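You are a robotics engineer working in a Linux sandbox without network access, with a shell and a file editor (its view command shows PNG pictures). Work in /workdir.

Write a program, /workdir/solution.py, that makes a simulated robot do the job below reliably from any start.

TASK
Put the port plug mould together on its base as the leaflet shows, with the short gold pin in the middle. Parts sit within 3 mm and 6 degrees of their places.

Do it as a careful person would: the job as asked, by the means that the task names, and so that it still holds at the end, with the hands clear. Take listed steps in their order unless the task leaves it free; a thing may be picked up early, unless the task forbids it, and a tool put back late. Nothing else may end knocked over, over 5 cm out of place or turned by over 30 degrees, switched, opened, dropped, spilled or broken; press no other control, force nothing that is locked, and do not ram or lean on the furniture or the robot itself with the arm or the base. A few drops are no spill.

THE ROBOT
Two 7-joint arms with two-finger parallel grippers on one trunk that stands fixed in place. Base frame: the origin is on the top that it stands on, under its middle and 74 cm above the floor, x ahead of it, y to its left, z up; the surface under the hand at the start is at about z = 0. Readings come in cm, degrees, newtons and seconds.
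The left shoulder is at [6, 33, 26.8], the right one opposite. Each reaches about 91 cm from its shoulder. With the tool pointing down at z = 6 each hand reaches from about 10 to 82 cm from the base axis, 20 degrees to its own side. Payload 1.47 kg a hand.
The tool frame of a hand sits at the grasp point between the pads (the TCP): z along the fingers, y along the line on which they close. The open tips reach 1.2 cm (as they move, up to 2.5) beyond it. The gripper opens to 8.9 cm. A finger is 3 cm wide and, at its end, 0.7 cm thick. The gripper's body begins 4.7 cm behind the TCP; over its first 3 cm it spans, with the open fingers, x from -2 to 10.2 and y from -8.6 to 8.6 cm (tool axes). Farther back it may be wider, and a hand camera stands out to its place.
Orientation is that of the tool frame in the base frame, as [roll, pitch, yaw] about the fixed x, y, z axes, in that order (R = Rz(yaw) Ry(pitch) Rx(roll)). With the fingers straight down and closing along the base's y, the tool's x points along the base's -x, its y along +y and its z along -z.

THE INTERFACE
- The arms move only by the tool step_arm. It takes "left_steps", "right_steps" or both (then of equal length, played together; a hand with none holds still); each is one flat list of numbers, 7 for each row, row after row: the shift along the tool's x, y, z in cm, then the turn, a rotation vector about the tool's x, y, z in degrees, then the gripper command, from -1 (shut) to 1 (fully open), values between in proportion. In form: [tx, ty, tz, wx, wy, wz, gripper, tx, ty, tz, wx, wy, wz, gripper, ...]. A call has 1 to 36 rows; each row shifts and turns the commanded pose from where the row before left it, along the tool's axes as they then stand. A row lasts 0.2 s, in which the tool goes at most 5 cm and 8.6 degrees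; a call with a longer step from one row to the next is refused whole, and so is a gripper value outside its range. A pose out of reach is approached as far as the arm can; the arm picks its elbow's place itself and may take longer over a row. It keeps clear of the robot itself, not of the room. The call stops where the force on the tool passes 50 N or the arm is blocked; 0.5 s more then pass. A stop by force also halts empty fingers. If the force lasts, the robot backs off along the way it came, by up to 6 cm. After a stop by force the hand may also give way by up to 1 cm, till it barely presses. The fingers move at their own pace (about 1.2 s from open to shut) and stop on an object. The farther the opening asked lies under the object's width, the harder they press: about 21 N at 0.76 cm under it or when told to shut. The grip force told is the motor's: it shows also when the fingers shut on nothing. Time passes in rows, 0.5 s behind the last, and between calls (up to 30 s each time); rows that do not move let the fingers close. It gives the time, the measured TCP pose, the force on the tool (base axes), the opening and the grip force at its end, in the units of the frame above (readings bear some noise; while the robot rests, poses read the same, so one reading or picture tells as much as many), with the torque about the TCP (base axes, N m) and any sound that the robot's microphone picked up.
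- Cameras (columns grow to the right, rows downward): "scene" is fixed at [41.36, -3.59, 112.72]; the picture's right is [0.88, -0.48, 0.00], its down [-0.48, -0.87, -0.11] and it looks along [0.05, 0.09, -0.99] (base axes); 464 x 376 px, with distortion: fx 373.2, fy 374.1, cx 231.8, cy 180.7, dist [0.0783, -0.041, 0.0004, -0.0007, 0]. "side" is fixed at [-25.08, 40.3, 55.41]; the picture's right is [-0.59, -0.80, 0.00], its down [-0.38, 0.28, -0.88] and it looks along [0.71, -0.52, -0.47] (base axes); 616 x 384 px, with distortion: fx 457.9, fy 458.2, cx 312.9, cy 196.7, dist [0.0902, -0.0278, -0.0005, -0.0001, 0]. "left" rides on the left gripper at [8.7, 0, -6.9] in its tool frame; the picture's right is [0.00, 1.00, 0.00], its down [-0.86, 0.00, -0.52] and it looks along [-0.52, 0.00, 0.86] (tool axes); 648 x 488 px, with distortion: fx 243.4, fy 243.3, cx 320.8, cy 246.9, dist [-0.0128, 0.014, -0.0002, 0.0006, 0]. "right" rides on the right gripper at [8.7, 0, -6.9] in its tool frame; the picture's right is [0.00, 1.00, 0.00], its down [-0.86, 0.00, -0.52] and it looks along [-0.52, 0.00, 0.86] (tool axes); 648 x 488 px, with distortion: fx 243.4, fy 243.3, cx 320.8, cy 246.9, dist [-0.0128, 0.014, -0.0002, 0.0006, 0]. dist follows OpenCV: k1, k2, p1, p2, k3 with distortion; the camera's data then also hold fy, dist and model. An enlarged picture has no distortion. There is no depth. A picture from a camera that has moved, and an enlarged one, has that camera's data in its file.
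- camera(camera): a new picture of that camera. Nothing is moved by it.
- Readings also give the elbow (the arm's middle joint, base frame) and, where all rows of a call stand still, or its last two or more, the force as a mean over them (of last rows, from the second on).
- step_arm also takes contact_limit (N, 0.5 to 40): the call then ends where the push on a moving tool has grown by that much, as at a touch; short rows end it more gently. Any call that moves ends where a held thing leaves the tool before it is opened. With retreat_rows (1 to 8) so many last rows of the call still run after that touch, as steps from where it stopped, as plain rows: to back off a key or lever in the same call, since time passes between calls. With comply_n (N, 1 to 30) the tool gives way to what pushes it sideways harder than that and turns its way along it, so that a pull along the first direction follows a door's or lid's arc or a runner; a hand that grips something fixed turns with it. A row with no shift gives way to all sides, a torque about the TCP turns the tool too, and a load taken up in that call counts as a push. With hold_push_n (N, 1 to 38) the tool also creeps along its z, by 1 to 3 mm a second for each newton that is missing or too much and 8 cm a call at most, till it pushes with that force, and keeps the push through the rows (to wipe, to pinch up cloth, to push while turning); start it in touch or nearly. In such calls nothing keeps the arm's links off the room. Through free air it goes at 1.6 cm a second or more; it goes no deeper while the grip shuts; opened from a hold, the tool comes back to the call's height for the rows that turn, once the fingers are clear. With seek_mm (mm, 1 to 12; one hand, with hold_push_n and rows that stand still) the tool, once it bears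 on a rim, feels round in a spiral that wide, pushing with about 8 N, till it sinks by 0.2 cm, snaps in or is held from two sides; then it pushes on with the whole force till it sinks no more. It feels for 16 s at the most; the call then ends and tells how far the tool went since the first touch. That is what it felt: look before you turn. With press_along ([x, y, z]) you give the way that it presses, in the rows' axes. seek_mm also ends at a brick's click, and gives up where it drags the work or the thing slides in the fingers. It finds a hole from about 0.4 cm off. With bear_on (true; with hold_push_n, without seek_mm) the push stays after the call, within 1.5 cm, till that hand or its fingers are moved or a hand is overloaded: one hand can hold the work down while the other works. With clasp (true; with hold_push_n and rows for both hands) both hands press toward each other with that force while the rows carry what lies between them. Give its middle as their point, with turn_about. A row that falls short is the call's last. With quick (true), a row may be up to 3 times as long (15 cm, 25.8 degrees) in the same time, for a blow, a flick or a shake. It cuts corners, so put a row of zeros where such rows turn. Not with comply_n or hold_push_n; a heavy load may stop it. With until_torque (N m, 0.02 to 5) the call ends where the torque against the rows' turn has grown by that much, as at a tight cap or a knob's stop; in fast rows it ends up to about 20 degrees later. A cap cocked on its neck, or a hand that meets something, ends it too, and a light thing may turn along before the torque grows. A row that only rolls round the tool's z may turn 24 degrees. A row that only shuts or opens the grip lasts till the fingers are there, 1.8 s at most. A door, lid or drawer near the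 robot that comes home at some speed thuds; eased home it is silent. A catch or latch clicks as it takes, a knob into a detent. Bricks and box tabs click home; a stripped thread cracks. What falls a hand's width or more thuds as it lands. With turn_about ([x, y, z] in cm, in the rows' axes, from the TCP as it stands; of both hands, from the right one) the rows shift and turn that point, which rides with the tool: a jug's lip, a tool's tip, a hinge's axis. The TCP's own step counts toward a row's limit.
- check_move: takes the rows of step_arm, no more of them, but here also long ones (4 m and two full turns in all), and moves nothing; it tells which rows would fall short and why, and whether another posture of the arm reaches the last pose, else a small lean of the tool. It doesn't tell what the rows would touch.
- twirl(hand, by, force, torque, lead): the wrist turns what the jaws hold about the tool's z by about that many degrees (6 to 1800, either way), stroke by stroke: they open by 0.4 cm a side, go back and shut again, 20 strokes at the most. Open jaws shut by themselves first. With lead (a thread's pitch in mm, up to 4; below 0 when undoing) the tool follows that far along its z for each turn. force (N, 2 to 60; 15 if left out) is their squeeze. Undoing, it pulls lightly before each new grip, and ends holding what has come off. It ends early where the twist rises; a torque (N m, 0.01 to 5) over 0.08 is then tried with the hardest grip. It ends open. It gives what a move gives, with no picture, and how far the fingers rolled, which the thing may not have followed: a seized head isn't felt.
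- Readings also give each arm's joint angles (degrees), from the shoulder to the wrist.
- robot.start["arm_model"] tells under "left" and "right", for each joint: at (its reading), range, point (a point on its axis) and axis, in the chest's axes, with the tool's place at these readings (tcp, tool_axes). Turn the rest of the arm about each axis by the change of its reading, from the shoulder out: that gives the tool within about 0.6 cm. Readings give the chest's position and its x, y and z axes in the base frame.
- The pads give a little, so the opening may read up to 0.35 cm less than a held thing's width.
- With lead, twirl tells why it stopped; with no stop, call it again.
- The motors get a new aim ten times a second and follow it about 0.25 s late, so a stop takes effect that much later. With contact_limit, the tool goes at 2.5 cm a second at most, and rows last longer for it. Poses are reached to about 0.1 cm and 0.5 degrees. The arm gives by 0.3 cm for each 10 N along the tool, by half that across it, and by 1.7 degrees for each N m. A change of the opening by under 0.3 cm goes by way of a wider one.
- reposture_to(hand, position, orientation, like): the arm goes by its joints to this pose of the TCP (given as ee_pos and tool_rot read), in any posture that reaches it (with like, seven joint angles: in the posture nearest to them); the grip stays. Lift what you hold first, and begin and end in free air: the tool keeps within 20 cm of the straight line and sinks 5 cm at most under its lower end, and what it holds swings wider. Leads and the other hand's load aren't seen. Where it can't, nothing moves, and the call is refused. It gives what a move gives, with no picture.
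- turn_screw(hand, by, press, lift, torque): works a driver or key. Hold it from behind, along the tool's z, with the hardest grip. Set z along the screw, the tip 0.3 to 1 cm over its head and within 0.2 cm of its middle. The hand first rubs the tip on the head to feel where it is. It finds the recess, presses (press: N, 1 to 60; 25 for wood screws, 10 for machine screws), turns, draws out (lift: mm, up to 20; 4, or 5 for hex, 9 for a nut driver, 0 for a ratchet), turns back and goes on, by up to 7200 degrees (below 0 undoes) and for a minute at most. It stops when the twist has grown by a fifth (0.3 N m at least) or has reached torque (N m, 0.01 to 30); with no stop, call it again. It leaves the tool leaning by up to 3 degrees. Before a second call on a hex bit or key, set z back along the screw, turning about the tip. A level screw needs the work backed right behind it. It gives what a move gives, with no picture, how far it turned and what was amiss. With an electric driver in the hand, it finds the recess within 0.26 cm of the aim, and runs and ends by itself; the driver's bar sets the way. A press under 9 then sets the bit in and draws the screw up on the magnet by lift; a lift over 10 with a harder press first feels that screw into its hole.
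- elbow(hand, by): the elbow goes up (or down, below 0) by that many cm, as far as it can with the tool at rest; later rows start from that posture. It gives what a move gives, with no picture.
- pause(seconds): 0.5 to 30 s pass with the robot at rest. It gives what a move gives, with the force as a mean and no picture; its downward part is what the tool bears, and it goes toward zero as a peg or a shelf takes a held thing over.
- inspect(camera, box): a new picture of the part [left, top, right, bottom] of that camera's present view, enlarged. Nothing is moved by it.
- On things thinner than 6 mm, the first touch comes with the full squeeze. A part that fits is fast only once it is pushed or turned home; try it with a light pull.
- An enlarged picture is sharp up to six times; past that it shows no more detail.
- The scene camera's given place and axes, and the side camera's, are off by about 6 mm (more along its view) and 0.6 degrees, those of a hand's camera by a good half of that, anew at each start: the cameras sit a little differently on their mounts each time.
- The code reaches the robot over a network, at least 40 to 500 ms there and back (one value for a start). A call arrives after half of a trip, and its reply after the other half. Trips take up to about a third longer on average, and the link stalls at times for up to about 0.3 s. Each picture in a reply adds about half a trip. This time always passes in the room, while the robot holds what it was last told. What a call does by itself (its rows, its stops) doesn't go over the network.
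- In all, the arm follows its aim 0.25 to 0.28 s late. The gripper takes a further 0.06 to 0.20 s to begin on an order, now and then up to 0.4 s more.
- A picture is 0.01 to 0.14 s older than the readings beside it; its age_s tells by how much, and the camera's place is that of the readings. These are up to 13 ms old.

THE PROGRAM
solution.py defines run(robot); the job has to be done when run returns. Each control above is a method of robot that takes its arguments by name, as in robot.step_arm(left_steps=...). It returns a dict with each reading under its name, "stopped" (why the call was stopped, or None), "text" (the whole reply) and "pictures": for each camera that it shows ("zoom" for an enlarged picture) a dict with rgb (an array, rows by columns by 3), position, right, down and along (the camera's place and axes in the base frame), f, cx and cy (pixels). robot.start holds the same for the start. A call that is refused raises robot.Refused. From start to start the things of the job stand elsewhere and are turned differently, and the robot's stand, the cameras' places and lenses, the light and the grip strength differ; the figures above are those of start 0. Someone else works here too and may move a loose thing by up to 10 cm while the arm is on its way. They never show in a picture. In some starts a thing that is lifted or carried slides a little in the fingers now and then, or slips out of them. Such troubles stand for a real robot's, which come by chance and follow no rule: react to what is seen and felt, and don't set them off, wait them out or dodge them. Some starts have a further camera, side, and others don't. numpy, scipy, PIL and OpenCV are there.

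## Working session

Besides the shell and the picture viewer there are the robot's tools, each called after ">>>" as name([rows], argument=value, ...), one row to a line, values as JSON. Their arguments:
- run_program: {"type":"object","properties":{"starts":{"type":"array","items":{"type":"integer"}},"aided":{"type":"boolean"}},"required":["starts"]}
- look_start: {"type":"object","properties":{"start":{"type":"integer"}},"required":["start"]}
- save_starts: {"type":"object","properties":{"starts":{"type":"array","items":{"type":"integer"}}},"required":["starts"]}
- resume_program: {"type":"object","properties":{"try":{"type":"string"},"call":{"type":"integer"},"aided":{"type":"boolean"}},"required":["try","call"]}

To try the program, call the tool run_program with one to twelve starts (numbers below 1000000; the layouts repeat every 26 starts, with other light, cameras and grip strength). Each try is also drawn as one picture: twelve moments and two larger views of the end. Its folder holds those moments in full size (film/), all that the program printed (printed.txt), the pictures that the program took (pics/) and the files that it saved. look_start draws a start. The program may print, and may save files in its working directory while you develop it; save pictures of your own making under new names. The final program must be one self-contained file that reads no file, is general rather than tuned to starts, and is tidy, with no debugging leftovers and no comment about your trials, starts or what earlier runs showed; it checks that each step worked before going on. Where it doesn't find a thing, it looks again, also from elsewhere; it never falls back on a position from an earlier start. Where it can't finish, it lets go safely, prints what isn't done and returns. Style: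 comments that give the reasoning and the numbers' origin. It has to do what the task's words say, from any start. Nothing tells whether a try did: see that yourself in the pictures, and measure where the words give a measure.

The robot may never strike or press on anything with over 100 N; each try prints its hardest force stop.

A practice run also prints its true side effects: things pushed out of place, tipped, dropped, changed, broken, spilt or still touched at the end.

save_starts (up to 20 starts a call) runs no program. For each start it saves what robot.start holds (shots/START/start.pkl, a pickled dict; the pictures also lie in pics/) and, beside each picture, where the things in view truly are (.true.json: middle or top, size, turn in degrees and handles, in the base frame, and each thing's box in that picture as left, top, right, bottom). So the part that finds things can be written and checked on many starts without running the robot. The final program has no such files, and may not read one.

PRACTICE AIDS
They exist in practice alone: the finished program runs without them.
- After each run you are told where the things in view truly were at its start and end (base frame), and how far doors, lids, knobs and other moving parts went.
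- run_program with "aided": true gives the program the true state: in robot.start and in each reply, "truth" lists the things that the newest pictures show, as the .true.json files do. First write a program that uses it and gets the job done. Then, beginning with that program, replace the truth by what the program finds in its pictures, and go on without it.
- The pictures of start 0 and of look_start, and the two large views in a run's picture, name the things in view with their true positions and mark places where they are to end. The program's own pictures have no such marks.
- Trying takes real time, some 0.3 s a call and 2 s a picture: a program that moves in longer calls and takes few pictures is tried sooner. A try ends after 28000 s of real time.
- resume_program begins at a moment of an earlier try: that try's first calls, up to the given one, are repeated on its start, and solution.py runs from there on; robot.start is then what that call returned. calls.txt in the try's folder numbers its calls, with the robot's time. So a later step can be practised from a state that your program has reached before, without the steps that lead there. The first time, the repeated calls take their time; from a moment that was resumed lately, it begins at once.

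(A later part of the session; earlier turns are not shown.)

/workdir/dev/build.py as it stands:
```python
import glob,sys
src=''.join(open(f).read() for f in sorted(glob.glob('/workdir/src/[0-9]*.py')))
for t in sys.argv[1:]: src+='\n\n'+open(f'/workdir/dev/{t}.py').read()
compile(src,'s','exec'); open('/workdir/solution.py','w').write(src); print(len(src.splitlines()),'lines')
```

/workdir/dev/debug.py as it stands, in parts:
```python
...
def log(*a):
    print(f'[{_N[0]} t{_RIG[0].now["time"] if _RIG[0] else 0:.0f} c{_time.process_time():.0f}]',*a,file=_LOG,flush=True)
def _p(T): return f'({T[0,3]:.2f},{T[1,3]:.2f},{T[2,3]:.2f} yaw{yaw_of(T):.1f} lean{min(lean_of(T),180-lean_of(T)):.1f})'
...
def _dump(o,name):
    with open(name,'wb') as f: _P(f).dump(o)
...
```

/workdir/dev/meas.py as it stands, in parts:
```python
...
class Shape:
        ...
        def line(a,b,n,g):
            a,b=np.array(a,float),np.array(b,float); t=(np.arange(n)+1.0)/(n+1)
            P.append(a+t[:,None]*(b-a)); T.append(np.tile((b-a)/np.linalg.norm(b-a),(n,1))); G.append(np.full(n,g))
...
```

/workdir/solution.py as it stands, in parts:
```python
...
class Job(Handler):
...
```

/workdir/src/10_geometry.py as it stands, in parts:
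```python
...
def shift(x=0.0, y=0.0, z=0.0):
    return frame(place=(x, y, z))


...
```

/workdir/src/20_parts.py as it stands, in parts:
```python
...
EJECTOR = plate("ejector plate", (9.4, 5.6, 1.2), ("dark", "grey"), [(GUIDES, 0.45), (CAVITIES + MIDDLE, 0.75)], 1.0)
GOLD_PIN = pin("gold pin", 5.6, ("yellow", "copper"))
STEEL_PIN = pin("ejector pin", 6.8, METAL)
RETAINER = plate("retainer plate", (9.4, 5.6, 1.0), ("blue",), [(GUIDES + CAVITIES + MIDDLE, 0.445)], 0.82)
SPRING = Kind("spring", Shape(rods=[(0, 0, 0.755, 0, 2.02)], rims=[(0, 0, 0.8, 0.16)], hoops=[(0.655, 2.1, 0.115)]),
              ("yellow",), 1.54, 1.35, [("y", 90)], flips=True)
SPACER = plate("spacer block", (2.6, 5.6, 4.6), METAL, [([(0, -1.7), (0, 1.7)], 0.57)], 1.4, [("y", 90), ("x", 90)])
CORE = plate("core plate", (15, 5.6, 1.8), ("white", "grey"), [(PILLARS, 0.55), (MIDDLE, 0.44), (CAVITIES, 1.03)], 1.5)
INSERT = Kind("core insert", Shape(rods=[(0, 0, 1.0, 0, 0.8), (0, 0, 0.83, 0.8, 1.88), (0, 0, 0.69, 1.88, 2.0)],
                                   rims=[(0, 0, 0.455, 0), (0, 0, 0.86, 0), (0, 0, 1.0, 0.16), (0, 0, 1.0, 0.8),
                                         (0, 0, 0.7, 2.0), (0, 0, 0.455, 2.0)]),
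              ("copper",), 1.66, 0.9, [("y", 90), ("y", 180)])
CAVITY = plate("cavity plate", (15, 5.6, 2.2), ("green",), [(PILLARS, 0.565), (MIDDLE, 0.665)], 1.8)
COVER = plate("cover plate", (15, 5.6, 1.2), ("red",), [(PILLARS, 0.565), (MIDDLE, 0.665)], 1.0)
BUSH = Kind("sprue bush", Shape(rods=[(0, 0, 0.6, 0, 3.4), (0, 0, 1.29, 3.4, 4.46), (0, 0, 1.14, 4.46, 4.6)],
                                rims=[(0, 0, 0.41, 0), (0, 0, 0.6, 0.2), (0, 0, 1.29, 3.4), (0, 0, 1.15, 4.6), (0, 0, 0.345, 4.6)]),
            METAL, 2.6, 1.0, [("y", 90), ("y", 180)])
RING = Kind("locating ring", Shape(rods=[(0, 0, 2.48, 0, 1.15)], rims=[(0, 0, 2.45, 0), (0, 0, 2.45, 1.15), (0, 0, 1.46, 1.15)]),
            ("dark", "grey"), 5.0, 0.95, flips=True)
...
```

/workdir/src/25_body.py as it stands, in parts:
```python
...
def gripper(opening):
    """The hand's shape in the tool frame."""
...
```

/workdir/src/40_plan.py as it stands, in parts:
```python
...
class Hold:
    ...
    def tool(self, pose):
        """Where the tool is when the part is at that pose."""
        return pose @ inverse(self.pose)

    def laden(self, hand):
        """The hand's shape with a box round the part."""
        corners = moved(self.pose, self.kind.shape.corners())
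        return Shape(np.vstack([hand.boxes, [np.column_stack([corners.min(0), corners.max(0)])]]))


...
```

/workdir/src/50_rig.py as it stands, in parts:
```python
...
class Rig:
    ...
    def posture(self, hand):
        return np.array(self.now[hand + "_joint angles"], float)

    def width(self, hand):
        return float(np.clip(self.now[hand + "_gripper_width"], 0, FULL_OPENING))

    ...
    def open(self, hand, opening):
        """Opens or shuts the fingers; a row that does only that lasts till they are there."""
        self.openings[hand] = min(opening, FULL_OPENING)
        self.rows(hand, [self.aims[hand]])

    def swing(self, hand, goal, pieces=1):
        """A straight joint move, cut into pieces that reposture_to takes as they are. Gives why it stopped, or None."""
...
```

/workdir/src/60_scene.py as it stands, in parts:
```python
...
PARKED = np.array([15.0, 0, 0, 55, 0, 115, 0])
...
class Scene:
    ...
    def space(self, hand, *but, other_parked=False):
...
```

```bash
cd /workdir; cat src/70_hands.py src/80_job.py; cat dev/debug.py
```

```text
# ---------------------------------------------------------------------------
# Handling: taking a part up, setting it down, drawing it along, and seating it
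# ---------------------------------------------------------------------------

TOUCH = 4                # N: well over the force readings' noise of about 1 N
# Where to try a part that has landed on a rim. The bores leave 0.5 mm all round, and the hand scatters by as much.
TAPS = [moved(turn("z", 137.5 * n), (0.04 * math.sqrt(n), 0, 0)) for n in range(14)]


class Handler(Planner):
    def __init__(self, robot):
        super().__init__(robot)
        self.below = None    # while the hand is down on a visit: that visit, and the tool pose at its end

    def move(self, goal):
        """A move through what should be free air, which ends at a touch."""
        stop = self.rig.line(self.hand, goal, contact_limit=TOUCH)
        if stop:
            raise Setback(stop)
        self.rig.sample(self.hand)

    def back_out(self):
        """Leaves a visit by the way that was checked for it."""
        if self.below:
            (visit, end), self.below = self.below, None
            rig, hand = self.rig, self.hand
            rise = end[2, 3] + visit.knee[2] - rig.aims[hand][2, 3]
            stop = rise > 0.1 and rig.line(hand, shift(*visit.knee * rise / visit.knee[2]) @ rig.aims[hand], pace=0.5)
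            if not stop and rise > -0.5 and length((rig.aims[hand] - shift(*visit.knee) @ end)[:2, 3]) > 1:
                stop = rig.line(hand, shift(*visit.knee) @ end)
            stop = stop or rig.line(hand, shift(*visit.high) @ end)
            if stop:
                self.below = visit, end
                raise Setback(stop)

    def come_down(self, part, visit):
        """Brings the open hand to the knee over a loose part, looking again on the way. Gives the tool pose below."""
        rig, hand = self.rig, visit.hand
        # The visit's pose may be one of the part's twins, or a spot on its top.
        twin = inverse(part.resting()) @ visit.pose
        self.park(HANDS[hand == "left"])
        rig.open(hand, visit.opening)
        self.travel(hand, visit.posture)
        self.check_round(hand, part.middle)
        for at_knee in (False, True):
            if part not in self.loose or self.refit(hand, part) is False:
                raise Setback(f"the {part.kind.name} is not where it was")
            self.below = visit, visit.hold.tool(part.pose @ twin)
            if not at_knee:
                self.move(shift(*visit.knee) @ self.below[1])
        return self.below[1]

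    def take(self, part, visit):
        rig, hand = self.rig, visit.hand
        end = self.come_down(part, visit)
        self.move(end)
        self.forget(part)
        part.pose = end @ visit.hold.pose
        view = rig.look_at(hand, part)
        found = fit(part, [view], freedom(xy=0.1, yaw=0.5), self.things())
        self.held, self.hold = part, Hold(part.kind, inverse(rig.tool(hand)) @ found.pose, visit.hold.width)
        # The pads bring the part to their middle.
        self.hold.pose[1, 3] -= moved(self.hold.pose, part.kind.middle)[1]
        rig.open(hand, 0)
        log('gripped', part.kind.name, rig.width(hand), rig.now[hand + '_gripper_force'], self.hold.pose[:3,3]-visit.hold.pose[:3,3])
        self.check_grip()
        self.below = visit, rig.aims[hand]
        self.back_out()
        self.see_held()

    def check_grip(self):
        if self.held and abs(self.rig.width(self.hand) - self.hold.width) > 0.4:
            raise Setback(f"the {self.held.kind.name} is not in the fingers")

    def see_held(self):
        """Measures how the part sits in the fingers."""
        self.check_grip()
        rig, part, hold = self.rig, self.held, self.hold
        view = rig.look_at(self.hand, Thing(part.shape, rig.tool(self.hand) @ hold.pose))
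        tool = rig.tool(self.hand)
        part.pose = tool @ hold.pose
        found = fit_held(part, view, tool, self.things())
        log('hold', (inverse(tool) @ found.pose - hold.pose)[:3, 3], twist(inverse(tool) @ found.pose @ inverse(hold.pose)), f'{found.share:.2f}', 'SLID' if found.share < 0.55 or length((found.pose - part.pose)[:3, 3]) > 0.12 else '')
        part.pose, hold.pose = found.pose, inverse(tool) @ found.pose

    def let_go(self, opening):
        self.held.pose = self.rig.tool(self.hand) @ self.hold.pose
        self.held = None
        self.rig.open(self.hand, opening)
        self.below = self.below[0], self.rig.tool(self.hand)
        self.back_out()

    def set_down(self, visit):
        """Sets the held part on the table."""
        rig, hand, part = self.rig, self.hand, self.held
        self.travel(hand, visit.posture)
        self.see_held()
        self.check_round(hand, visit.pose[:3, 3])
        self.below = visit, self.hold.tool(visit.pose)
        self.move(shift(*visit.knee) @ self.below[1])
        self.see_held()
        self.move(shift(z=0.5) @ self.hold.tool(visit.pose))
        # The table takes the part's weight first, so a light push shows that it is down.
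        rig.line(hand, shift(z=-1) @ rig.aims[hand], pace=0.15, contact_limit=TOUCH)
        self.check_grip()
        self.let_go(visit.opening)
        rest = part.kind.rests[Part(part.kind, visit.pose).rest]
        part.pose, part.foot = flat(*part.middle[:2], yaw_of(part.pose @ inverse(rest))) @ rest, 0.0
        self.loose.append(part)
        self.refit(hand, part)

    def drag(self, part, visit, way):
        """Presses on a flat part and draws it along. The finger tips hold much better than the table, at 0.35."""
        rig, hand = self.rig, visit.hand
        end = self.come_down(part, visit)
        self.move(shift(z=0.3) @ end)
        rig.line(hand, shift(z=-1.2) @ rig.aims[hand], pace=0.15, contact_limit=TOUCH)
        start, down = rig.tool(hand), (-rig.aims[hand][2, :3]).tolist()
        rig.line(hand, shift(*way) @ rig.aims[hand], pace=0.4, hold_push_n=7, press_along=down)
        part.pose = shift(*(rig.tool(hand) - start)[:2, 3]) @ part.pose
        # The push has left the arm's own aim under the hand, and only a free hand shows where it is.
        rig.line(hand, shift(z=1.2) @ rig.aims[hand], pace=0.5)
        rig.sample(hand)
        self.back_out()
        if self.refit(hand, part) is False:
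            self.spot_parts(hand)

    def host_of(self, step):
        return next(part for part in [self.base] + self.placed if part.kind is step.host)

    def see_mould(self, host):
        """Measures the base and the host anew, since each posture has its own small error. Gives the picture."""
        view = self.rig.look_at(self.hand, host)
        for thing in dict.fromkeys((self.base, host)) if view else ():
            others = self.things(thing) + [self.held] * bool(self.held)
            found = fit(thing, [view], freedom(xy=0.1, z=0.03, yaw=0.3), others)
            if found.share > 0.6 and found.count > 20:
                if thing is self.base:
                    self.rebase(found.pose)
                thing.pose = found.pose
        return view

    def line_up(self, step, visit):
        """The tool pose that has the held part on its seat, from new pictures of both."""
        host = self.host_of(step)
        self.see_held()
        self.see_mould(host)
        seat = moved(host.pose, (step.x, 0, step.foot - host.foot))
        # The visit says which way round; the planned ways are multiples of 30 degrees.
        yaw = yaw_of(host.pose) + 30 * round(yaw_of(inverse(self.table) @ visit.pose) / 30)
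        end = self.hold.tool(flat(*seat[:2], yaw, seat[2]))
        self.below = visit, end
        return end

    def seat(self, step, visit):
        """Lines the held part up over its seat, from high up and again from nearby, and sets it there."""
        planned = moved(self.hold.tool(visit.pose), (0, 0, -10))
        self.travel(self.hand, visit.posture)
        for rise in (1.2, 0.3):
            end = self.line_up(step, visit)
            # A part that has only slid down leaves the hand more room; one that has swung shifts the hand's body.
            if length((moved(end, (0, 0, -10)) - planned)[:2]) > 0.6:
                raise Setback(f"the {step.kind.name} has swung, so the hand's way must be checked again")
            self.move(shift(z=step.entry - step.foot + rise) @ end)
        self.push_home(step, visit, end)
        self.let_go(visit.opening)

    def push_home(self, step, visit, end):
        """Lowers the part till it bears on its seat. Where it catches, it is lifted a little and tried again."""
        rig, hand = self.rig, self.hand
        tare, depth, is_pin = rig.felt(hand), step.entry - step.foot, step.kind in PINS

        def lower(aim, height, pace, limit):
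            """Gives how high over its seat the part stays, and the aim that a push from the side asks for, if any."""
            stop = rig.line(hand, shift(z=height) @ aim, pace=pace, contact_limit=limit)
            push = (rig.felt(hand) - tare)[:2]
            self.check_grip()
            off = (rig.tool(hand) - end)[:3, 3]
            log('lowered', step.kind.name, _p(inverse(self.table) @ rig.tool(hand) @ self.hold.pose), 'off', off[:2], f'left {off[2]:.2f} of {depth:.1f}', bool(stop), rig.now[hand + '_force'] - tare)
            return off[2], [shift(*off[:2] + 0.04 * push / length(push)) @ end] if length(push) > 1.5 else []

        # At the entry it may meet a rim or a loose pin's tip, so the push is light.
        aim = end
        for tap in TAPS:
            left, asked = lower(aim, max(depth - 0.5, -0.25), 0.2, TOUCH if is_pin else 7)
            if left < depth - 0.22:
                break
            if is_pin and 0 < left - depth < 0.3:
                self.correct_depth(left - depth)
            rig.line(hand, shift(z=0.3) @ rig.aims[hand])
            end = self.line_up(step, visit)
            aim = next(iter(asked), shift(*tap) @ end)
            rig.line(hand, shift(z=depth + 0.3) @ aim)
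        else:
            raise Setback(f"the {step.kind.name} doesn't go in")
        # A pin's head is home by now. Other parts only rub from here on, or catch 0.8 cm or more over their seats.
        aim = next(iter(asked), aim)
        for tap in TAPS[1:9]:
            if is_pin:
                return
            left, asked = lower(aim, -0.25, 0.5, 12)
            if left < 0.35:
                return
            rig.line(hand, shift(z=0.3) @ rig.aims[hand])
            aim = next(iter(asked), shift(*tap) @ end)
            rig.line(hand, shift(z=left + 0.3) @ aim)
        raise Setback(f"the {step.kind.name} doesn't go home")

    def correct_depth(self, lower):
        """Touch has shown the held part to hang lower than thought: it is that much farther along the line of sight."""
        foot = self.hold.pose[:3, 3]
        sight = foot - (self.rig.lenses[self.hand] @ self.rig.mounts[self.hand])[:3, 3]
        self.hold.pose = shift(*sight * lower / -(sight @ self.hold.pose[:3, 2])) @ self.hold.pose

    def see_seated(self, step):
        """The part, if the hand's camera shows it on its seat."""
        host = self.host_of(step)
        view = self.see_mould(host)
        if view is None:
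            return None
        part = Part(step.kind, host.pose @ shift(step.x, 0, step.foot - host.foot), step.foot)
        found = fit(part, [view], freedom(xy=0.1, z=0.03 * step.kind.radius, yaw=0 if step.kind.round else 1), self.things())
        log('seated', part.kind.name, (inverse(part.pose) @ found.pose)[:3, 3], found.share, found.count, colour_share(Part(part.kind, found.pose), view, self.things()))
        return Part(step.kind, found.pose, step.foot) if found.share > 0.55 and length((found.pose - part.pose)[:3, 3]) < 0.25 else None

    def find_seated(self, step):
        """The part, if it is on its seat as seen from where the hand is, or else from one of two sides."""
        seat, part = moved(self.table, (step.x, 0, step.foot)), self.see_seated(step)
        for headings in (range(-120, 0, 30), range(30, 121, 30)):
            if not part and self.aim_camera(self.hand, seat, 25, [(heading, 0) for heading in headings]):
                part = self.see_seated(step)
        if not part:
            self.lost.setdefault(step.kind, seat)
        return part


# ---------------------------------------------------------------------------
# The job
# ---------------------------------------------------------------------------

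class Job(Handler):
    def __init__(self, robot):
        super().__init__(robot)
        self.released = None    # where a part has just left the fingers, unless it was set on the table
        self.tries = 0          # to seat the part from its present hold
        self.searches = 0       # for the next step's part, in vain

    def prepare(self):
        self.find_room()
        # The arm farther from the wall has more room, so it comes last and stays for the survey.
        for hand in sorted(HANDS, key=lambda hand: -moved(inverse(self.table), self.rig.chains[hand].shoulder)[1]):
            self.calibrate(hand)
        self.survey()

    def advance(self):
        """Does the next thing that the job needs."""
        step = STEPS[len(self.placed)]
        self.lost = {kind: place for kind, place in self.lost.items() if kind in self.missing()}
        if self.held:
            self.tries += 1
            visit = self.held.kind is step.kind and self.tries <= 3 and self.seat_visit(self.hand, step, self.hold)
            if not visit:
                return self.put_away()
            self.seat(step, visit)
            self.released = visit.pose[:3, 3]
        elif self.released is not None:
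            self.review(step)
        elif self.lost:
            self.survey(next(iter(self.lost)))
        elif not any(part.kind is step.kind for part in self.loose):
            self.searches += 1
            if self.searches > 1:
                raise Stuck(f"the {step.kind.name} is not to be found")
            self.survey(step.kind)
        else:
            self.searches = 0
            self.fetch(step)

    def fetch(self, step):
        for part in self.loose:
            # The search for a part may show it on its seat after all.
            if part.kind is step.kind and length(moved(inverse(self.table), part.pose[:3, 3]) - (step.x, 0, step.foot)) < 0.2:
                if part.slant < 2 and not part.rest and (part.kind.round or abs(wrapped(yaw_of(inverse(self.table) @ part.pose), 180)) < 2):
                    self.forget(part)
                    part.pose = self.table @ flat(step.x, 0, 0, step.foot)
                    part.foot = step.foot
                    return self.placed.append(part)
        move = self.choose(step)
        log('=== MOVE', move.part.kind.name, move.up.hand, _p(move.part.pose), 'rest', move.part.rest, 'tool', _p(move.up.hold.tool(move.up.pose)), 'drag' if move.way is not None else ('put', _p(move.down.pose)) if move.down else 'seat')
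        if move.way is not None:
            return self.drag(move.part, move.up, move.way)
        # A part that is bound for the table is not to be tried on its seat.
        self.tries = 3 * bool(move.down)
        self.take(move.part, move.up)
        if move.down:
            self.set_down(self.visit(self.hand, None, [move.down.pose], self.hold) or move.down)

    def put_away(self):
        """Sets the held part down, to be taken afresh."""
        for anyhow, rest in itertools.product((False, True), range(len(self.held.kind.rests))):
            visit = self.table_visit(self.hand, self.held, self.hold, rest, anyhow)
            if visit:
                return self.set_down(visit)
        raise Setback(f"no place to set the {self.held.kind.name} down")

    def review(self, step):
        """After a part has left the fingers: finds out how far the mould really is."""
        near, self.released = length(self.released[:2] - self.table[:2, 3]) < 10, None
        part = near and step.kind in self.missing() and self.find_seated(step)
        if part:
            self.placed.append(part)
        # The pins stand loose till the retainer plate is on, so any of them may have been knocked over.
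        if self.placed and self.placed[-1].kind in PINS:
            pins, self.placed = self.placed[1:], self.placed[:1]
            self.loose += pins
            for its_step, pin in zip(STEPS[1:], pins):
                self.forget(pin)
                pin = pin if pin is part else self.find_seated(its_step)
                # One that would stand in the way of a missing one must come out again.
                if pin:
                    (self.placed if its_step is STEPS[len(self.placed)] else self.loose).append(pin)

    def recover(self):
        """After a setback: takes note of a part that has left the fingers, and gets the hand clear."""
        self.rig.rest()
        try:
            self.check_grip()
        except Setback:
            self.released = self.lost[self.held.kind] = self.rig.tool(self.hand)[:3, 3]
            self.held = None
            # Shut fingers might still catch on it.
            self.rig.open(self.hand, self.below[0].opening if self.below else FULL_OPENING)
        self.back_out()

    def assemble(self):
        """A step takes three to ten actions, a fall some more; it is given up when they bring no progress."""
        reasons, farthest = [], 0
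        while len(self.placed) < len(STEPS):
            if len(self.placed) > farthest:
                reasons, farthest = [], len(self.placed)
            reasons.append(None)
            try:
                self.advance()
            except Setback as setback:
                reasons[-1] = str(setback)
                log('SETBACK', setback); print('setback', STEPS[len(self.placed)].kind.name, str(setback)[:100])
                for _ in range(2):
                    with contextlib.suppress(Setback):
                        self.recover()
                        break
            if len(reasons) > 70 or reasons[-1] and reasons.count(reasons[-1]) > 7:
                raise Stuck(reasons[-1] or "too many moves have come to nothing")

    def finish(self):
        """Leaves the hands empty and clear."""
        for action in (self.recover, lambda: self.held and self.put_away(), *[functools.partial(self.park, hand) for hand in HANDS]):
            with contextlib.suppress(Setback):
                action()


def run(robot):
    job = Job(robot)
    try:
        job.prepare()
        job.assemble()
    except (Setback, Stuck) as setback:
        print(f"Stopped: {setback}. Not fitted: {', '.join(step.kind.name for step in STEPS[len(job.placed):])}.")
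    else:
        print("The mould is put together.")
    if job.hand:
        job.finish()
# ---- development only: logging ----
import time as _time, pickle as _pickle, os as _os, sys as _sys
np.set_printoptions(precision=2,suppress=True,linewidth=200)
_LOG=open('log.txt','w'); _os.makedirs('fits',exist_ok=True); _N=[0,0]; _RIG=[None]
def log(*a):
    print(f'[{_N[0]} t{_RIG[0].now["time"] if _RIG[0] else 0:.0f} c{_time.process_time():.0f}]',*a,file=_LOG,flush=True)
def _p(T): return f'({T[0,3]:.2f},{T[1,3]:.2f},{T[2,3]:.2f} yaw{yaw_of(T):.1f} lean{min(lean_of(T),180-lean_of(T)):.1f})'
class _Spy:
    def __init__(s,robot): s.r=robot; s.start=robot.start; s.Refused=robot.Refused
    def __getattr__(s,name):
        f=getattr(s.r,name)
        def call(**k):
            _N[0]+=1
            try: r=f(**k)
            except s.r.Refused as e:
                log("REFUSED",name,e,np.round(k.get("like",0))); raise
            odd={a:b for a,b in r.items() if a not in s.start and 'mean force' not in a and 'joints allow' not in a and 'stopped' not in a and b is not None}
            if odd and name not in('camera','inspect'): log('  reply',odd)
            if r.get('truth'): s.truth=r['truth']
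            return r
        return call
_init=Rig.__init__
def _i(s,robot): _init(s,_Spy(robot)); _RIG[0]=s
Rig.__init__=_i
_rows=Rig.rows
def _r(s,hand,poses,**k):
    stop=_rows(s,hand,poses,**k); T=s.tool(hand); n=s.now
    log(f'rows {hand[0]} n{len(poses)}',k or '',_p(T),'off',T[:3,3]-poses[-1][:3,3],twist(T@inverse(poses[-1])),'F',n[hand+'_force'],'w',n[hand+'_gripper_width'],'q',s.posture(hand).round(0).astype(int),(stop or '')[:110])
    return stop
Rig.rows=_r
_swing=Rig.swing
def _s(s,hand,goal,*a):
    n=_N[0]; stop=_swing(s,hand,goal,*a); T=s.tool(hand)
    log(f'swing {hand[0]} x{_N[0]-n}',_p(T),'off',T[:3,3]-s.aims[hand][:3,3],'q',s.posture(hand).round(0).astype(int),'dq',(s.posture(hand)-goal).round(0).astype(int),'F',s.now[hand+'_force'],'w',s.now[hand+'_gripper_width'],stop or '')
    return stop
Rig.swing=_s
_look=Rig.look
def _l(s,camera,points=None):
    v=_look(s,camera,points)
    if v is not None: v.n=_N[0]; v.cam=camera; v.readings={k:x for k,x in s.now.items() if k not in('pictures','text','truth','arm_model')}; v.mount=s.mounts[camera].copy()
    if v is not None: _pickle.dump((v.cam,v.readings,v.mount,v.told),open(f'fits/{v.n:04d}.pkl','wb'))
    return v
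Rig.look=_l
_fit=fit
def _name(shape): return next((k.name for k in [BASE,RACK]+[s.kind for s in STEPS] if k.shape is shape),'other').replace(' ','_')
def fit(thing,views,loose,others=(),reach=0.3,about=None,mount=None):
    f=_fit(thing,views,loose,others,reach,about,mount)
    log('fit',_name(thing.shape),[getattr(v,'n',0) for v in views],_p(f.pose),'d',f.pose[:3,3]-thing.pose[:3,3],twist(f.pose@inverse(thing.pose)),f'share {f.share:.2f} n{f.count}',*((mount[:3,3],twist(mount)) if mount is not None else ()))
    if len(views)==1 and getattr(views[0],'n',0):
        v=views[0]; im=v.rgb.copy(); P,uv,n=outline(Thing(thing.shape,f.pose),v,others)
        if len(P):
            g,ok=nearest_edges(v,uv,n,2)
            for p,o in zip(uv,ok&(abs(g)<1.2)): cv2.circle(im,(int(p[0]*16),int(p[1]*16)),20,(0,255,0) if o else (255,0,255),-1,cv2.LINE_AA,4)
        _N[1]+=1; cv2.putText(im,f'{v.n} {_name(thing.shape)} {f.share:.2f}',(5,24),0,0.8,(255,255,0),2)
        cv2.imwrite(f'fits/{v.n:04d}_{_N[1]:04d}_{_name(thing.shape)}.jpg',im[...,::-1])
    return f
class _P(_pickle.Pickler):
    def __init__(s,f):
        super().__init__(f); G=globals(); s.ids={id(v):k for k,v in G.items() if isinstance(v,(Kind,Shape)) or (isinstance(v,type) and v.__module__==Kind.__module__)}
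        s.ids.update({id(v.shape):k+'.shape' for k,v in G.items() if isinstance(v,Kind)}); s.ids.update({id(x):f'STEPS[{i}]' for i,x in enumerate(STEPS)})
    def persistent_id(s,o): return 'None' if isinstance(o,_Spy) else s.ids.get(id(o))
class _U(_pickle.Unpickler):
    def persistent_load(s,k): return eval(k,globals())
def _vs(s): d=dict(s.__dict__); d.update(_slopes={},_colours=None,_covered=None); return d
View.__getstate__=_vs
def _dump(o,name):
    with open(name,'wb') as f: _P(f).dump(o)
def _load(name): return _U(open(name,'rb')).load()
```

```bash
cd /workdir; cat dev/exp8.py tmp/ev.sh; echo ------; cat tmp/t25.py; echo ------; cat tmp/t55.py; echo -----; cat dev/fake.py dev/lib.py; ls runs | tail -5; df -h . | tail -1
```

```text
# ---- experiment: drop the parts and take pictures of where they land ----
def run(robot):
    job=Job(robot); rig=job.rig; job.prepare(); rng=np.random.default_rng(int(_os.getcwd().split('start')[-1]))
    parts=[p for p in job.loose if p.kind is not RACK]; parts.sort(key=lambda p:(p.kind.radius>4)+rng.random()*1.3); k=0
    for part in parts:
        if part not in job.loose: continue
        try:
            up=next((v for g in holds(part)[:2] for h in g for hand in sorted(HANDS,key=lambda h:h!=job.hand) for v in [job.visit(hand,part,part.twins(),h)] if v),None)
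            if not up: continue
            job.take(part,up); hand=job.hand; T=rig.aims[hand]
            share=rng.uniform(0.15,0.7) if rng.random()<0.7 else None
            to=job.table[:3,3]-T[:3,3]; to[2]=0
            way=to*share if share else to*(1-rng.uniform(0,7)/length(to))
            low=rng.random()<0.4; sp=job.space(hand); shape=job.hold.laden(gripper(rig.width(hand)))
            n=max(int(length(way)/3),2)
            for dz in ((-8,0) if low else (0,)):
                line=np.array([shift(*(way*s),)@shift(z=dz)@T for s in np.linspace(0,1,n+1)])
                ok=sp.hand_gaps(line,shape,0.8).min()>0 and sp.follow(rig.posture(hand),line,shape) is not None
                if ok: break
            if not ok: line=np.array([T]*3); dz=0
            rig.line(hand,line[0]); numbers=[]; prev=rig.aims[hand]
            for i,p in enumerate(line[1:]):
                st=inverse(prev)@p; prev=p; numbers+=[*st[:3,3],0,0,0,1 if i>=len(line)-3 else -1]
            rig.now=rig.robot.step_arm(**{hand+'_steps':[float(x) for x in numbers]}); rig.aims[hand]=rig.tool(hand); job.held=None; rig.open(hand,FULL_OPENING)
            if dz: rig.line(hand,shift(z=8)@rig.aims[hand])
            rig.now=rig.robot.pause(seconds=2); at=rig.tool(hand)[:3,3]*(1,1,0)
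            rig.look(hand); name=[a for a,b in NAMES.items() if b is part.kind][0]
            mine=lambda:min([t for t in rig.robot.truth if t['name']==name and not any(p.kind is part.kind and length(p.middle-t['centre'])<0.7 for p in job.loose+done)],key=lambda t:length(np.array(t['centre'])-at),default=None)
            t=mine(); point=(np.array(t['centre'])*(1,1,0)+np.append(rng.normal(size=2)*2.5,0) if t else at)+(0,0,2); views=[]
            for hs in (range(-110,-49,20),range(-20,21,20),range(50,111,20)):
                if job.aim_camera(hand,point,30,[(h,tl) for h in hs for tl in (0,-10)]):
                    views.append(rig.look(hand,point+grid([-11,11],[-11,11],[0]))); t=mine() or t
            log('DROP',k,part.kind.name,'low' if dz else 'high','at',at,'way',way,t,len(views)); print('DROP',k,part.kind.name,'low' if dz else 'high',at.round(0),t and (t['centre'],t['tilt'],t['yaw']))
            _dump(dict(kind=part.kind,views=views,point=point,things=job.things(),room=job.room[:3],truth=t,all=rig.robot.truth,table=job.table),f'drop{k:02d}.pkl'); k+=1
            if t:
                r=max(part.kind.radius,part.kind.height/2)*0.8; c=t['centre']
                job.room=job.room+[Thing(Shape(rods=[(c[0],c[1],r,0,t['foot_top_z'][1])]))]; done.append(Part(part.kind,shift(*c)@shift(z=-part.kind.height/2)))
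        except Setback as e:
            log('SETBACK',e)
            with contextlib.suppress(Setback): job.recover()
            if job.held: job.held=None; rig.open(job.hand,FULL_OPENING)
done=[]
Scene.spot_parts_=Scene.spot_parts
def _cr(s,hand,place): pass
Scene.check_round=_cr
NAMES={'cavity plate':CAVITY,'core insert':INSERT,'core plate':CORE,'cover plate':COVER,'ejector pin':STEEL_PIN,'ejector plate':EJECTOR,'locating ring':RING,'retainer plate':RETAINER,'return spring':SPRING,'spacer block':SPACER,'sprue bush':BUSH,'sprue puller':GOLD_PIN}
#!/bin/bash
# events of a run
grep -E "=== MOVE|SETBACK|gripped|SLID|lowered|seated|REFUSED|reply|NOTE" /workdir/runs/$1/log.txt | sed 's/ c[0-9]*\]/]/' | cut -c1-${2:-190}
------
exec(open('/workdir/dev/fake.py').read())
def play(s,steps=STEPS):
    txt=''
    for step in steps:
        if not [p for p in s.loose if p.kind is step.kind]: txt+=f' [no {step.kind.name}]'
        else:
          for k in range(6):
            t1=time.time()
            try: m=s.choose(step)
            except Setback: part=[p for p in s.loose if p.kind is step.kind][0]; s.forget(part); txt+=f' <{step.kind.name}({part.pose[0,3]:.0f},{part.pose[1,3]:.0f},{wrapped(yaw_of(part.pose),180):.0f}) NONE>'; break
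            part,up=m.part,m.up; h=up.hand; what='drag' if m.way is not None else 'put' if m.down else 'seat'
            if what!='seat' or tilt_of(up)>15: txt+=f' <{what} {part.kind.name}({part.pose[0,3]:.0f},{part.pose[1,3]:.0f}) {h[0]} t{tilt_of(up)} {time.time()-t1:.0f}s>'
            if s.hand and h!=s.hand:
                if s.space(s.hand).route(s.rig.posture(s.hand),PARKED,gripper(8.8),s.chance) is None: txt+=' NOPARK'
                put(s,s.hand,PARKED)
            s.hand=h; t1=time.time()
            r1=s.space(h).route(s.rig.posture(h),up.posture,gripper(up.opening),s.chance); put(s,h,up.posture); r2=[]
            if what=='drag': part.pose=shift(*m.way)@part.pose
            else:
                s.forget(part); down=m.down or s.seat_visit(h,step,up.hold)
                r2=s.space(h).route(up.posture,down.posture,up.hold.laden(gripper(up.hold.width)),s.chance); put(s,h,down.posture)
                if m.down: s.loose.append(Part(part.kind,down.pose))
            if r1 is None or r2 is None: txt+=f' NOROUTE {step.kind.name} {r1 is None} {r2 is None}'
            elif len(r1)+len(r2)>5 or time.time()-t1>3: txt+=f' route {step.kind.name} {len(r1)} {len(r2)} {time.time()-t1:.0f}s'
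            if what=='seat': break
        s.placed.append(Part(step.kind,s.table@shift(step.x,0,step.foot),step.foot))
    return txt
if __name__=='__main__':
  for n in map(int,sys.argv[1:]):
    t=time.time(); print(n,play(fake(n)),round(time.time()-t),flush=True)
------
exec(open('/workdir/dev/fake.py').read())
def log(*a): pass
def scenario(seed):
    rng=np.random.default_rng(seed); n=int(rng.integers(26)); s=fake(n); k=int(rng.choice([1,2,3,5,6,7,8,10,11,14]))
    for step in STEPS[:k]:
        s.forget([p for p in s.loose if p.kind is step.kind][0]); s.placed.append(Part(step.kind,s.table@shift(step.x,0,step.foot),step.foot))
    kind=STEPS[k].kind; p=[p for p in s.loose if p.kind is kind][0]; s.forget(p)
    for _ in range(500):
        t=rng.uniform(0.1,1.3); c=p.middle+(s.table[:3,3]-p.middle)*min(t,1); c=c*(1,1,0)+np.append(rng.normal(size=2)*4,0)
        rest=int(rng.integers(1,len(kind.rests))) if rng.random()<0.85 else 0
        fl=floors_among(s.things(),c[None],0.01)[:,2]; z=rng.choice(fl[fl<11.1] if k<13 else fl)
        q=Part(kind,flat(*c[:2],rng.uniform(0,360),z)@kind.rests[rest],z); sk=moved(q.pose,kind.shape.skin())
        if min(t.distance(sk).min() for t in s.things()+s.room)>-0.02 and length(c[:2])>9: break
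    s.loose.append(q); s.hand='right'
    return s,n,k,q
def play(s,k):
    txt=''; step=STEPS[k]
    for other in [p for p in s.loose if p.kind is step.kind][:-1]: s.forget(other); s.room=s.room+[Thing(other.shape,other.pose)]; s.placed_=0
    for i in range(8):
        t1=time.process_time()
        try: m=s.choose(step)
        except Setback: return txt+f' NONE {time.process_time()-t1:.0f}s'
        part,up=m.part,m.up; h=up.hand; what='drag' if m.way is not None else 'put' if m.down else 'seat'
        txt+=f' <{what} {"" if part.kind is step.kind else part.kind.name} {h[0]} t{tilt_of(up)} w{up.hold.width:.1f}'+(f' r{Part(part.kind,m.down.pose).rest} t{tilt_of(m.down)}' if m.down else '')+f' {time.process_time()-t1:.0f}s>'
        s.hand=h
        if what=='seat': return txt
        s.forget(part); s.loose.append(Part(part.kind,Part(part.kind,m.down.pose).resting()))
    return txt+' LOOP'
if __name__=='__main__':
  for seed in range(int(sys.argv[1]),int(sys.argv[2])):
    s,n,k,q=scenario(seed); l=moved(inverse(s.table),q.middle)
    print(seed,f'L{n} k{k} {q.kind.name} r{q.rest} ({l[0]:.1f},{l[1]:.1f}) z{q.foot:.1f}',play(s,k),flush=True)
-----
exec(open('/workdir/dev/lib.py').read())
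B=pickle.load(open('/workdir/tmp/bases.pkl','rb')); Lf=pickle.load(open('/workdir/tmp/leaf.pkl','rb'))
class FakeRobot:
    def __init__(s,n): s.start=pickle.load(open(f'/workdir/shots/{n}/start.pkl','rb'))
def fake(n,cls=None):
    s=(cls or Planner)(FakeRobot(n))
    s.base.pose=B[n] if (inverse(B[n])@Lf[n])[1,3]>0 else B[n]@turn('z',180)
    lp=flat(*Lf[n][:2,3],yaw_of(Lf[n])); s.room=[Thing(LEAFLET,lp@LEAFLET_STANCE),Thing(LEAFLET_FOOT,lp),Thing(MAST)]
    s.loose=true_parts(truth(n)); pins=[p for p in s.loose if p.kind in PINS]; P=np.array([p.pose[:2,3] for p in pins])
    for p in pins: p.foot=2.6
    g=[p for p in pins if p.kind is GOLD_PIN][0]; o=[p for p in pins if p is not g]
    d=o[0].pose[:2,3]-g.pose[:2,3]; d/=length(d); V=s.rig.first.values()
    cands=[Part(RACK,flat(*(P.mean(0)+k*d),math.degrees(math.atan2(d[1],d[0])))) for k in (-2.25,-.75,.75,2.25)]
    cands=[c for c in cands if all(min(length(moved(c.pose,(x,0,0))[:2]-p) for x,_ in RACK_HOLES)<0.5 for p in P)]
    rack=max(cands,key=lambda c:sum(np.nansum(v.coloured(moved(c.pose,grid([-8,-7,7,8],[-1.5,1.5],[4])),('white','grey'))-.5) for v in V))
    s.loose.append(rack)
    for h in HANDS: put(s,h,PARKED)
    return s
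def put(s,h,q):
    T=s.rig.chains[h].tools(q[None])[0]; s.rig.now=dict(s.rig.now); s.rig.now[h+'_joint angles']=q; s.rig.now[h+'_ee_pos']=T[:3,3]; s.rig.now[h+'_tool_rot']=Rotation.from_matrix(T[:3,:3]).as_euler('xyz',degrees=True)
def tilt_of(v): return round(180-lean_of(v.hold.tool(v.pose)))
import glob,sys,pickle,time,os
sys.path.insert(0,'/workdir/tmp')
from PIL import Image
for _f in sorted(glob.glob('/workdir/src/[1-8]*.py')): exec(compile(open(_f).read(),_f,'exec'))
from truth import truth
from sheet import sheet
np.set_printoptions(precision=3,suppress=True,linewidth=170)
def draw(view,things,others=(),im=None,scale=1):
    if im is None: im=cv2.resize(view.rgb,None,fx=scale,fy=scale,interpolation=cv2.INTER_CUBIC)
    for t in things:
        P,uv,n=outline(t,view,[o for o in others if o is not t])
        if not len(P): continue
        g,f=nearest_edges(view,uv,n,2)
        for p,o in zip((uv+0.5)*scale-0.5,f&(abs(g)<1.2)): cv2.circle(im,(int(p[0]*16),int(p[1]*16)),14,(0,255,0) if o else (255,0,255),-1,cv2.LINE_AA,4)
    return im
def fit_dims(make,dims,free,pose,views,loose,others=(),reach=0.15,rounds=6,per_view=False):
    """alternate pose fit and linear dims fit (joint GN with numeric jacobian)"""
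    dims=dict(dims); poses=[pose.copy() for v in views]
    for it in range(rounds):
        R=[];G=[];W=[]; nv=len(views); nd=len(free)
        for k,v in enumerate(views):
            pose=poses[k]; sh=make(**dims); eye=moved(inverse(pose),v.eye); L,_=sh.edges(eye); A=moved(pose,L)
            P,uv,n=outline(Thing(sh,pose),v,others)
            idx=np.array([np.argmin(length(A-p)) for p in P])
            w=max(2,reach*v.zoom_at(pose[:3,3])*0.6**it); g,f=nearest_edges(v,uv,n,w)
            pull=np.einsum('ni,nij->nj',n,v.flow(P)); row=np.zeros((len(P),nd+6*nv))
            for j,name in enumerate(free):
                for e in (1e-4,-1e-4):
                    d=dict(dims); d[name]+=e; L2=make(**d).edges(eye)[0]
                    if len(L2)==len(L): break
                row[:,j]=(pull*((moved(pose,L2)-A)[idx]/e)).sum(1)
            kk=k if per_view else 0
            row[:,nd+6*kk:nd+6*kk+6]=np.hstack([pull,cross(P-pose[:3,3],pull)])
            R.append(row[f]);G.append(g[f]);W.append(np.full(f.sum(),max(.5,w/4)))
        R=np.vstack(R);G=np.concatenate(G);W=np.concatenate(W); st=np.r_[np.full(nd,1/0.3**2),np.tile(1/loose**2,nv)]; x=np.zeros(len(st))
        for _ in range(8):
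            w=R.T/(W**2+(G-R@x)**2); x=np.linalg.solve(w@R+np.diag(st),w@G)
        for j,name in enumerate(free): dims[name]+=x[j]
        for k in range(nv):
            kk=k if per_view else 0; poses[k]=nudged(poses[k],x[nd+6*kk:nd+6*kk+6],poses[k][:3,3])
    print(make.__name__,{k:round(float(dims[k]),3) for k in free},'mad',np.median(abs(G-R@x)).round(2),'at',poses[0][:3,3],round(yaw_of(poses[0]),2))
    return dims,poses
def body(d,chains,r=None,own=None):
    r=r or d; out=[Thing(MAST)]
    for h in HANDS:
        q=np.array([r[h+'_joint angles']]); T=frame(Rotation.from_euler('xyz',r[h+'_tool_rot'],degrees=True).as_matrix(),r[h+'_ee_pos'])
        out.append(Thing(Shape(balls=np.c_[chains[h].balls(q)[0],chains[h].radii])))
        out.append(Thing((fingers_and_nose if h==own else gripper)(r[h+'_gripper_width']),T))
    return out
def start_views(s):
    d=pickle.load(open(f'/workdir/shots/{s}/start.pkl','rb')); C={h:Chain(d,h) for h in HANDS}
    return d,C,{c:View(p,np.eye(4),body(d,C,own=c)) for c,p in d['pictures'].items()}
PAL=np.array([(170,130,90),(30,30,30),(128,128,128),(240,240,240),(0,80,255),(0,160,0),(255,0,0),(255,255,0),(255,110,0)],np.uint8)
NAMES={'cavity plate':CAVITY,'core insert':INSERT,'core plate':CORE,'cover plate':COVER,'ejector pin':STEEL_PIN,'ejector plate':EJECTOR,'locating ring':RING,'retainer plate':RETAINER,'return spring':SPRING,'spacer block':SPACER,'sprue bush':BUSH,'sprue puller':GOLD_PIN}
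def true_parts(T):
    return [Part(NAMES[t['name']],flat(*t['centre'][:2],t['yaw'],t['foot_top_z'][0])) for t in T if t['name'] in NAMES]
import json
class Run:
    """views of a debug run, by call number"""
        s.path=path=glob.glob(f'/workdir/runs/{path}*')[0]; n=int(path.split('start')[1])
        s.start=pickle.load(open(f'/workdir/shots/{n%26}/start.pkl','rb')); s.chains={h:Chain(s.start,h) for h in HANDS}
        pics=[f for f in sorted(glob.glob(path+'/pics/*.png'),key=lambda f:int(os.path.basename(f).split('_')[0])) if not os.path.basename(f).startswith('000_')]
        pk=sorted(glob.glob(path+'/fits/*.pkl')); s.pics={int(os.path.basename(p)[:4]):f for p,f in zip(pk,pics)}
        s.first={c:View(s.picture(f'{path}/pics/000_{c}.png'),np.eye(4),[]) for c in ('left','right','scene')}
    def picture(s,f):
        d=json.load(open(f[:-3]+'json')); d['rgb']=np.array(Image.open(f).convert('RGB')); return d
    def view(s,n):
        cam,r,mount=pickle.load(open(f'{s.path}/fits/{n:04d}.pkl','rb'))[:3]
        d=pickle.load(open(f'{s.path}/fits/{n:04d}.pkl','rb'))
        v=View(s.picture(s.pics[n]),mount,body(s.start,s.chains,r,cam),s.first[cam].wood[:2],d[3] if len(d)>3 else None); v.r=r; v.cam=cam; v.mount=mount
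        v.tool=frame(Rotation.from_euler('xyz',r[cam+'_tool_rot'],degrees=True).as_matrix(),r[cam+'_ee_pos']) if cam in HANDS else None
        return v
class _U(pickle.Unpickler):
    def persistent_load(s,k): return eval(k,globals())
def _load(name): return _U(open(name,'rb')).load()
def drops():
    for f in sorted(glob.glob('/workdir/runs/020_*/drop*.pkl')):
        yield f.split('start')[1].replace('/drop','_')[:-4],_load(f)
016_start10
020_start31
020_start40
020_start68
020_start75
/dev/vda        252G  3.1G   79G   4% /
```

```bash
cd /workdir; cat > dev/exp9.py <<'EOF'
# ---- experiment: the whole job, with parts let go on purpose on the way (starts 1000..1999 only) ----
_START=int(_os.getcwd().split('start')[-1].split('_')[0]); _RNG=np.random.default_rng(_START); _JOB=[None]; _DROPS=[0,{}]
_NAMES={'cavity plate':CAVITY,'core insert':INSERT,'core plate':CORE,'cover plate':COVER,'ejector pin':STEEL_PIN,'ejector plate':EJECTOR,'locating ring':RING,'retainer plate':RETAINER,'return spring':SPRING,'spacer block':SPACER,'sprue bush':BUSH,'sprue puller':GOLD_PIN}
_ji=Job.__init__
def _j(s,robot): _ji(s,robot); _JOB[0]=s
Job.__init__=_j
def _truth(kind,tag='TRUTH'):
    for t in getattr(_RIG[0].robot,'truth',None) or []:
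        if _NAMES.get(t['name']) is kind: log('NOTE',tag,t['name'],t['centre'],'tilt',t.get('tilt'),'yaw',t.get('yaw'),t.get('foot_top_z'))
_travel=Scene.travel
def _t(s,hand,posture):
    k=len(s.placed)
    if 1000<=_START<2000 and s.held and hand==s.hand and posture is not PARKED and not _DROPS[1].get(k) and _RNG.random()<0.3:
        _DROPS[1][k]=1; rig=s.rig; shape=s.hold.laden(gripper(rig.width(hand))); start=rig.posture(hand)
        route=s.space(hand).route(start,posture,shape,s.chance)
        if route:
            u=1 if _RNG.random()<0.3 else _RNG.uniform(0.05,0.95); at=u*len(route); i=min(int(at),len(route)-1)
            for via in route[:i]: rig.swing(hand,via)
            a=([start]+route)[i]; rig.swing(hand,a+(route[i]-a)*(at-i))
            if u==1 and _RNG.random()<0.6: rig.line(hand,shift(*_RNG.normal(size=2)*0.8,-1.5)@rig.aims[hand])
            log('NOTE DROP',s.held.kind.name,f'u{u:.2f}',_p(rig.tool(hand))); print('DROP',s.held.kind.name,f'u{u:.2f}')
            rig.open(hand,s.hold.width+2.5); rig.open(hand,0)
    return _travel(s,hand,posture)
Scene.travel=_t
_survey=Scene.survey
def _sv(s,kind=None):
    log('NOTE SURVEY',kind and kind.name,{k.name:v for k,v in s.lost.items()})
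    _survey(s,kind)
    if kind:
        log('NOTE FOUND',[(_p(p.pose),p.middle,p.rest,round(p.slant),round(p.foot,2)) for p in s.loose if p.kind is kind]); _truth(kind)
        _dump(dict(loose=s.loose,placed=s.placed,base=s.base,room=s.room,hand=s.hand),f'state{_N[0]:04d}.pkl')
Scene.survey=_sv
EOF
cat > tmp/ev.sh <<'EOF'
#!/bin/bash
# events of a run
grep -E "${3:-=== MOVE|SETBACK|gripped|SLID|lowered|seated|REFUSED|reply|NOTE|EXAMINE|ODD}" /workdir/runs/$1*/log.txt | cut -c1-${2:-190}
EOF
python3 dev/build.py debug exp9
sed -i '1a def log(*a): pass' tmp/t25.py
export OMP_NUM_THREADS=1
(nohup python3 tmp/t25.py $(seq 0 25) > tmp/t25.out 2>&1 &)
(nohup bash -c 'for i in $(seq 1 60); do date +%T; free -m | sed -n 2p; ps -eo rss,pcpu,cmd --sort=-rss | head -4 | cut -c1-120; sleep 30; done' > tmp/mem.out 2>&1 &)
echo started
```

```text
2485 lines
started
```

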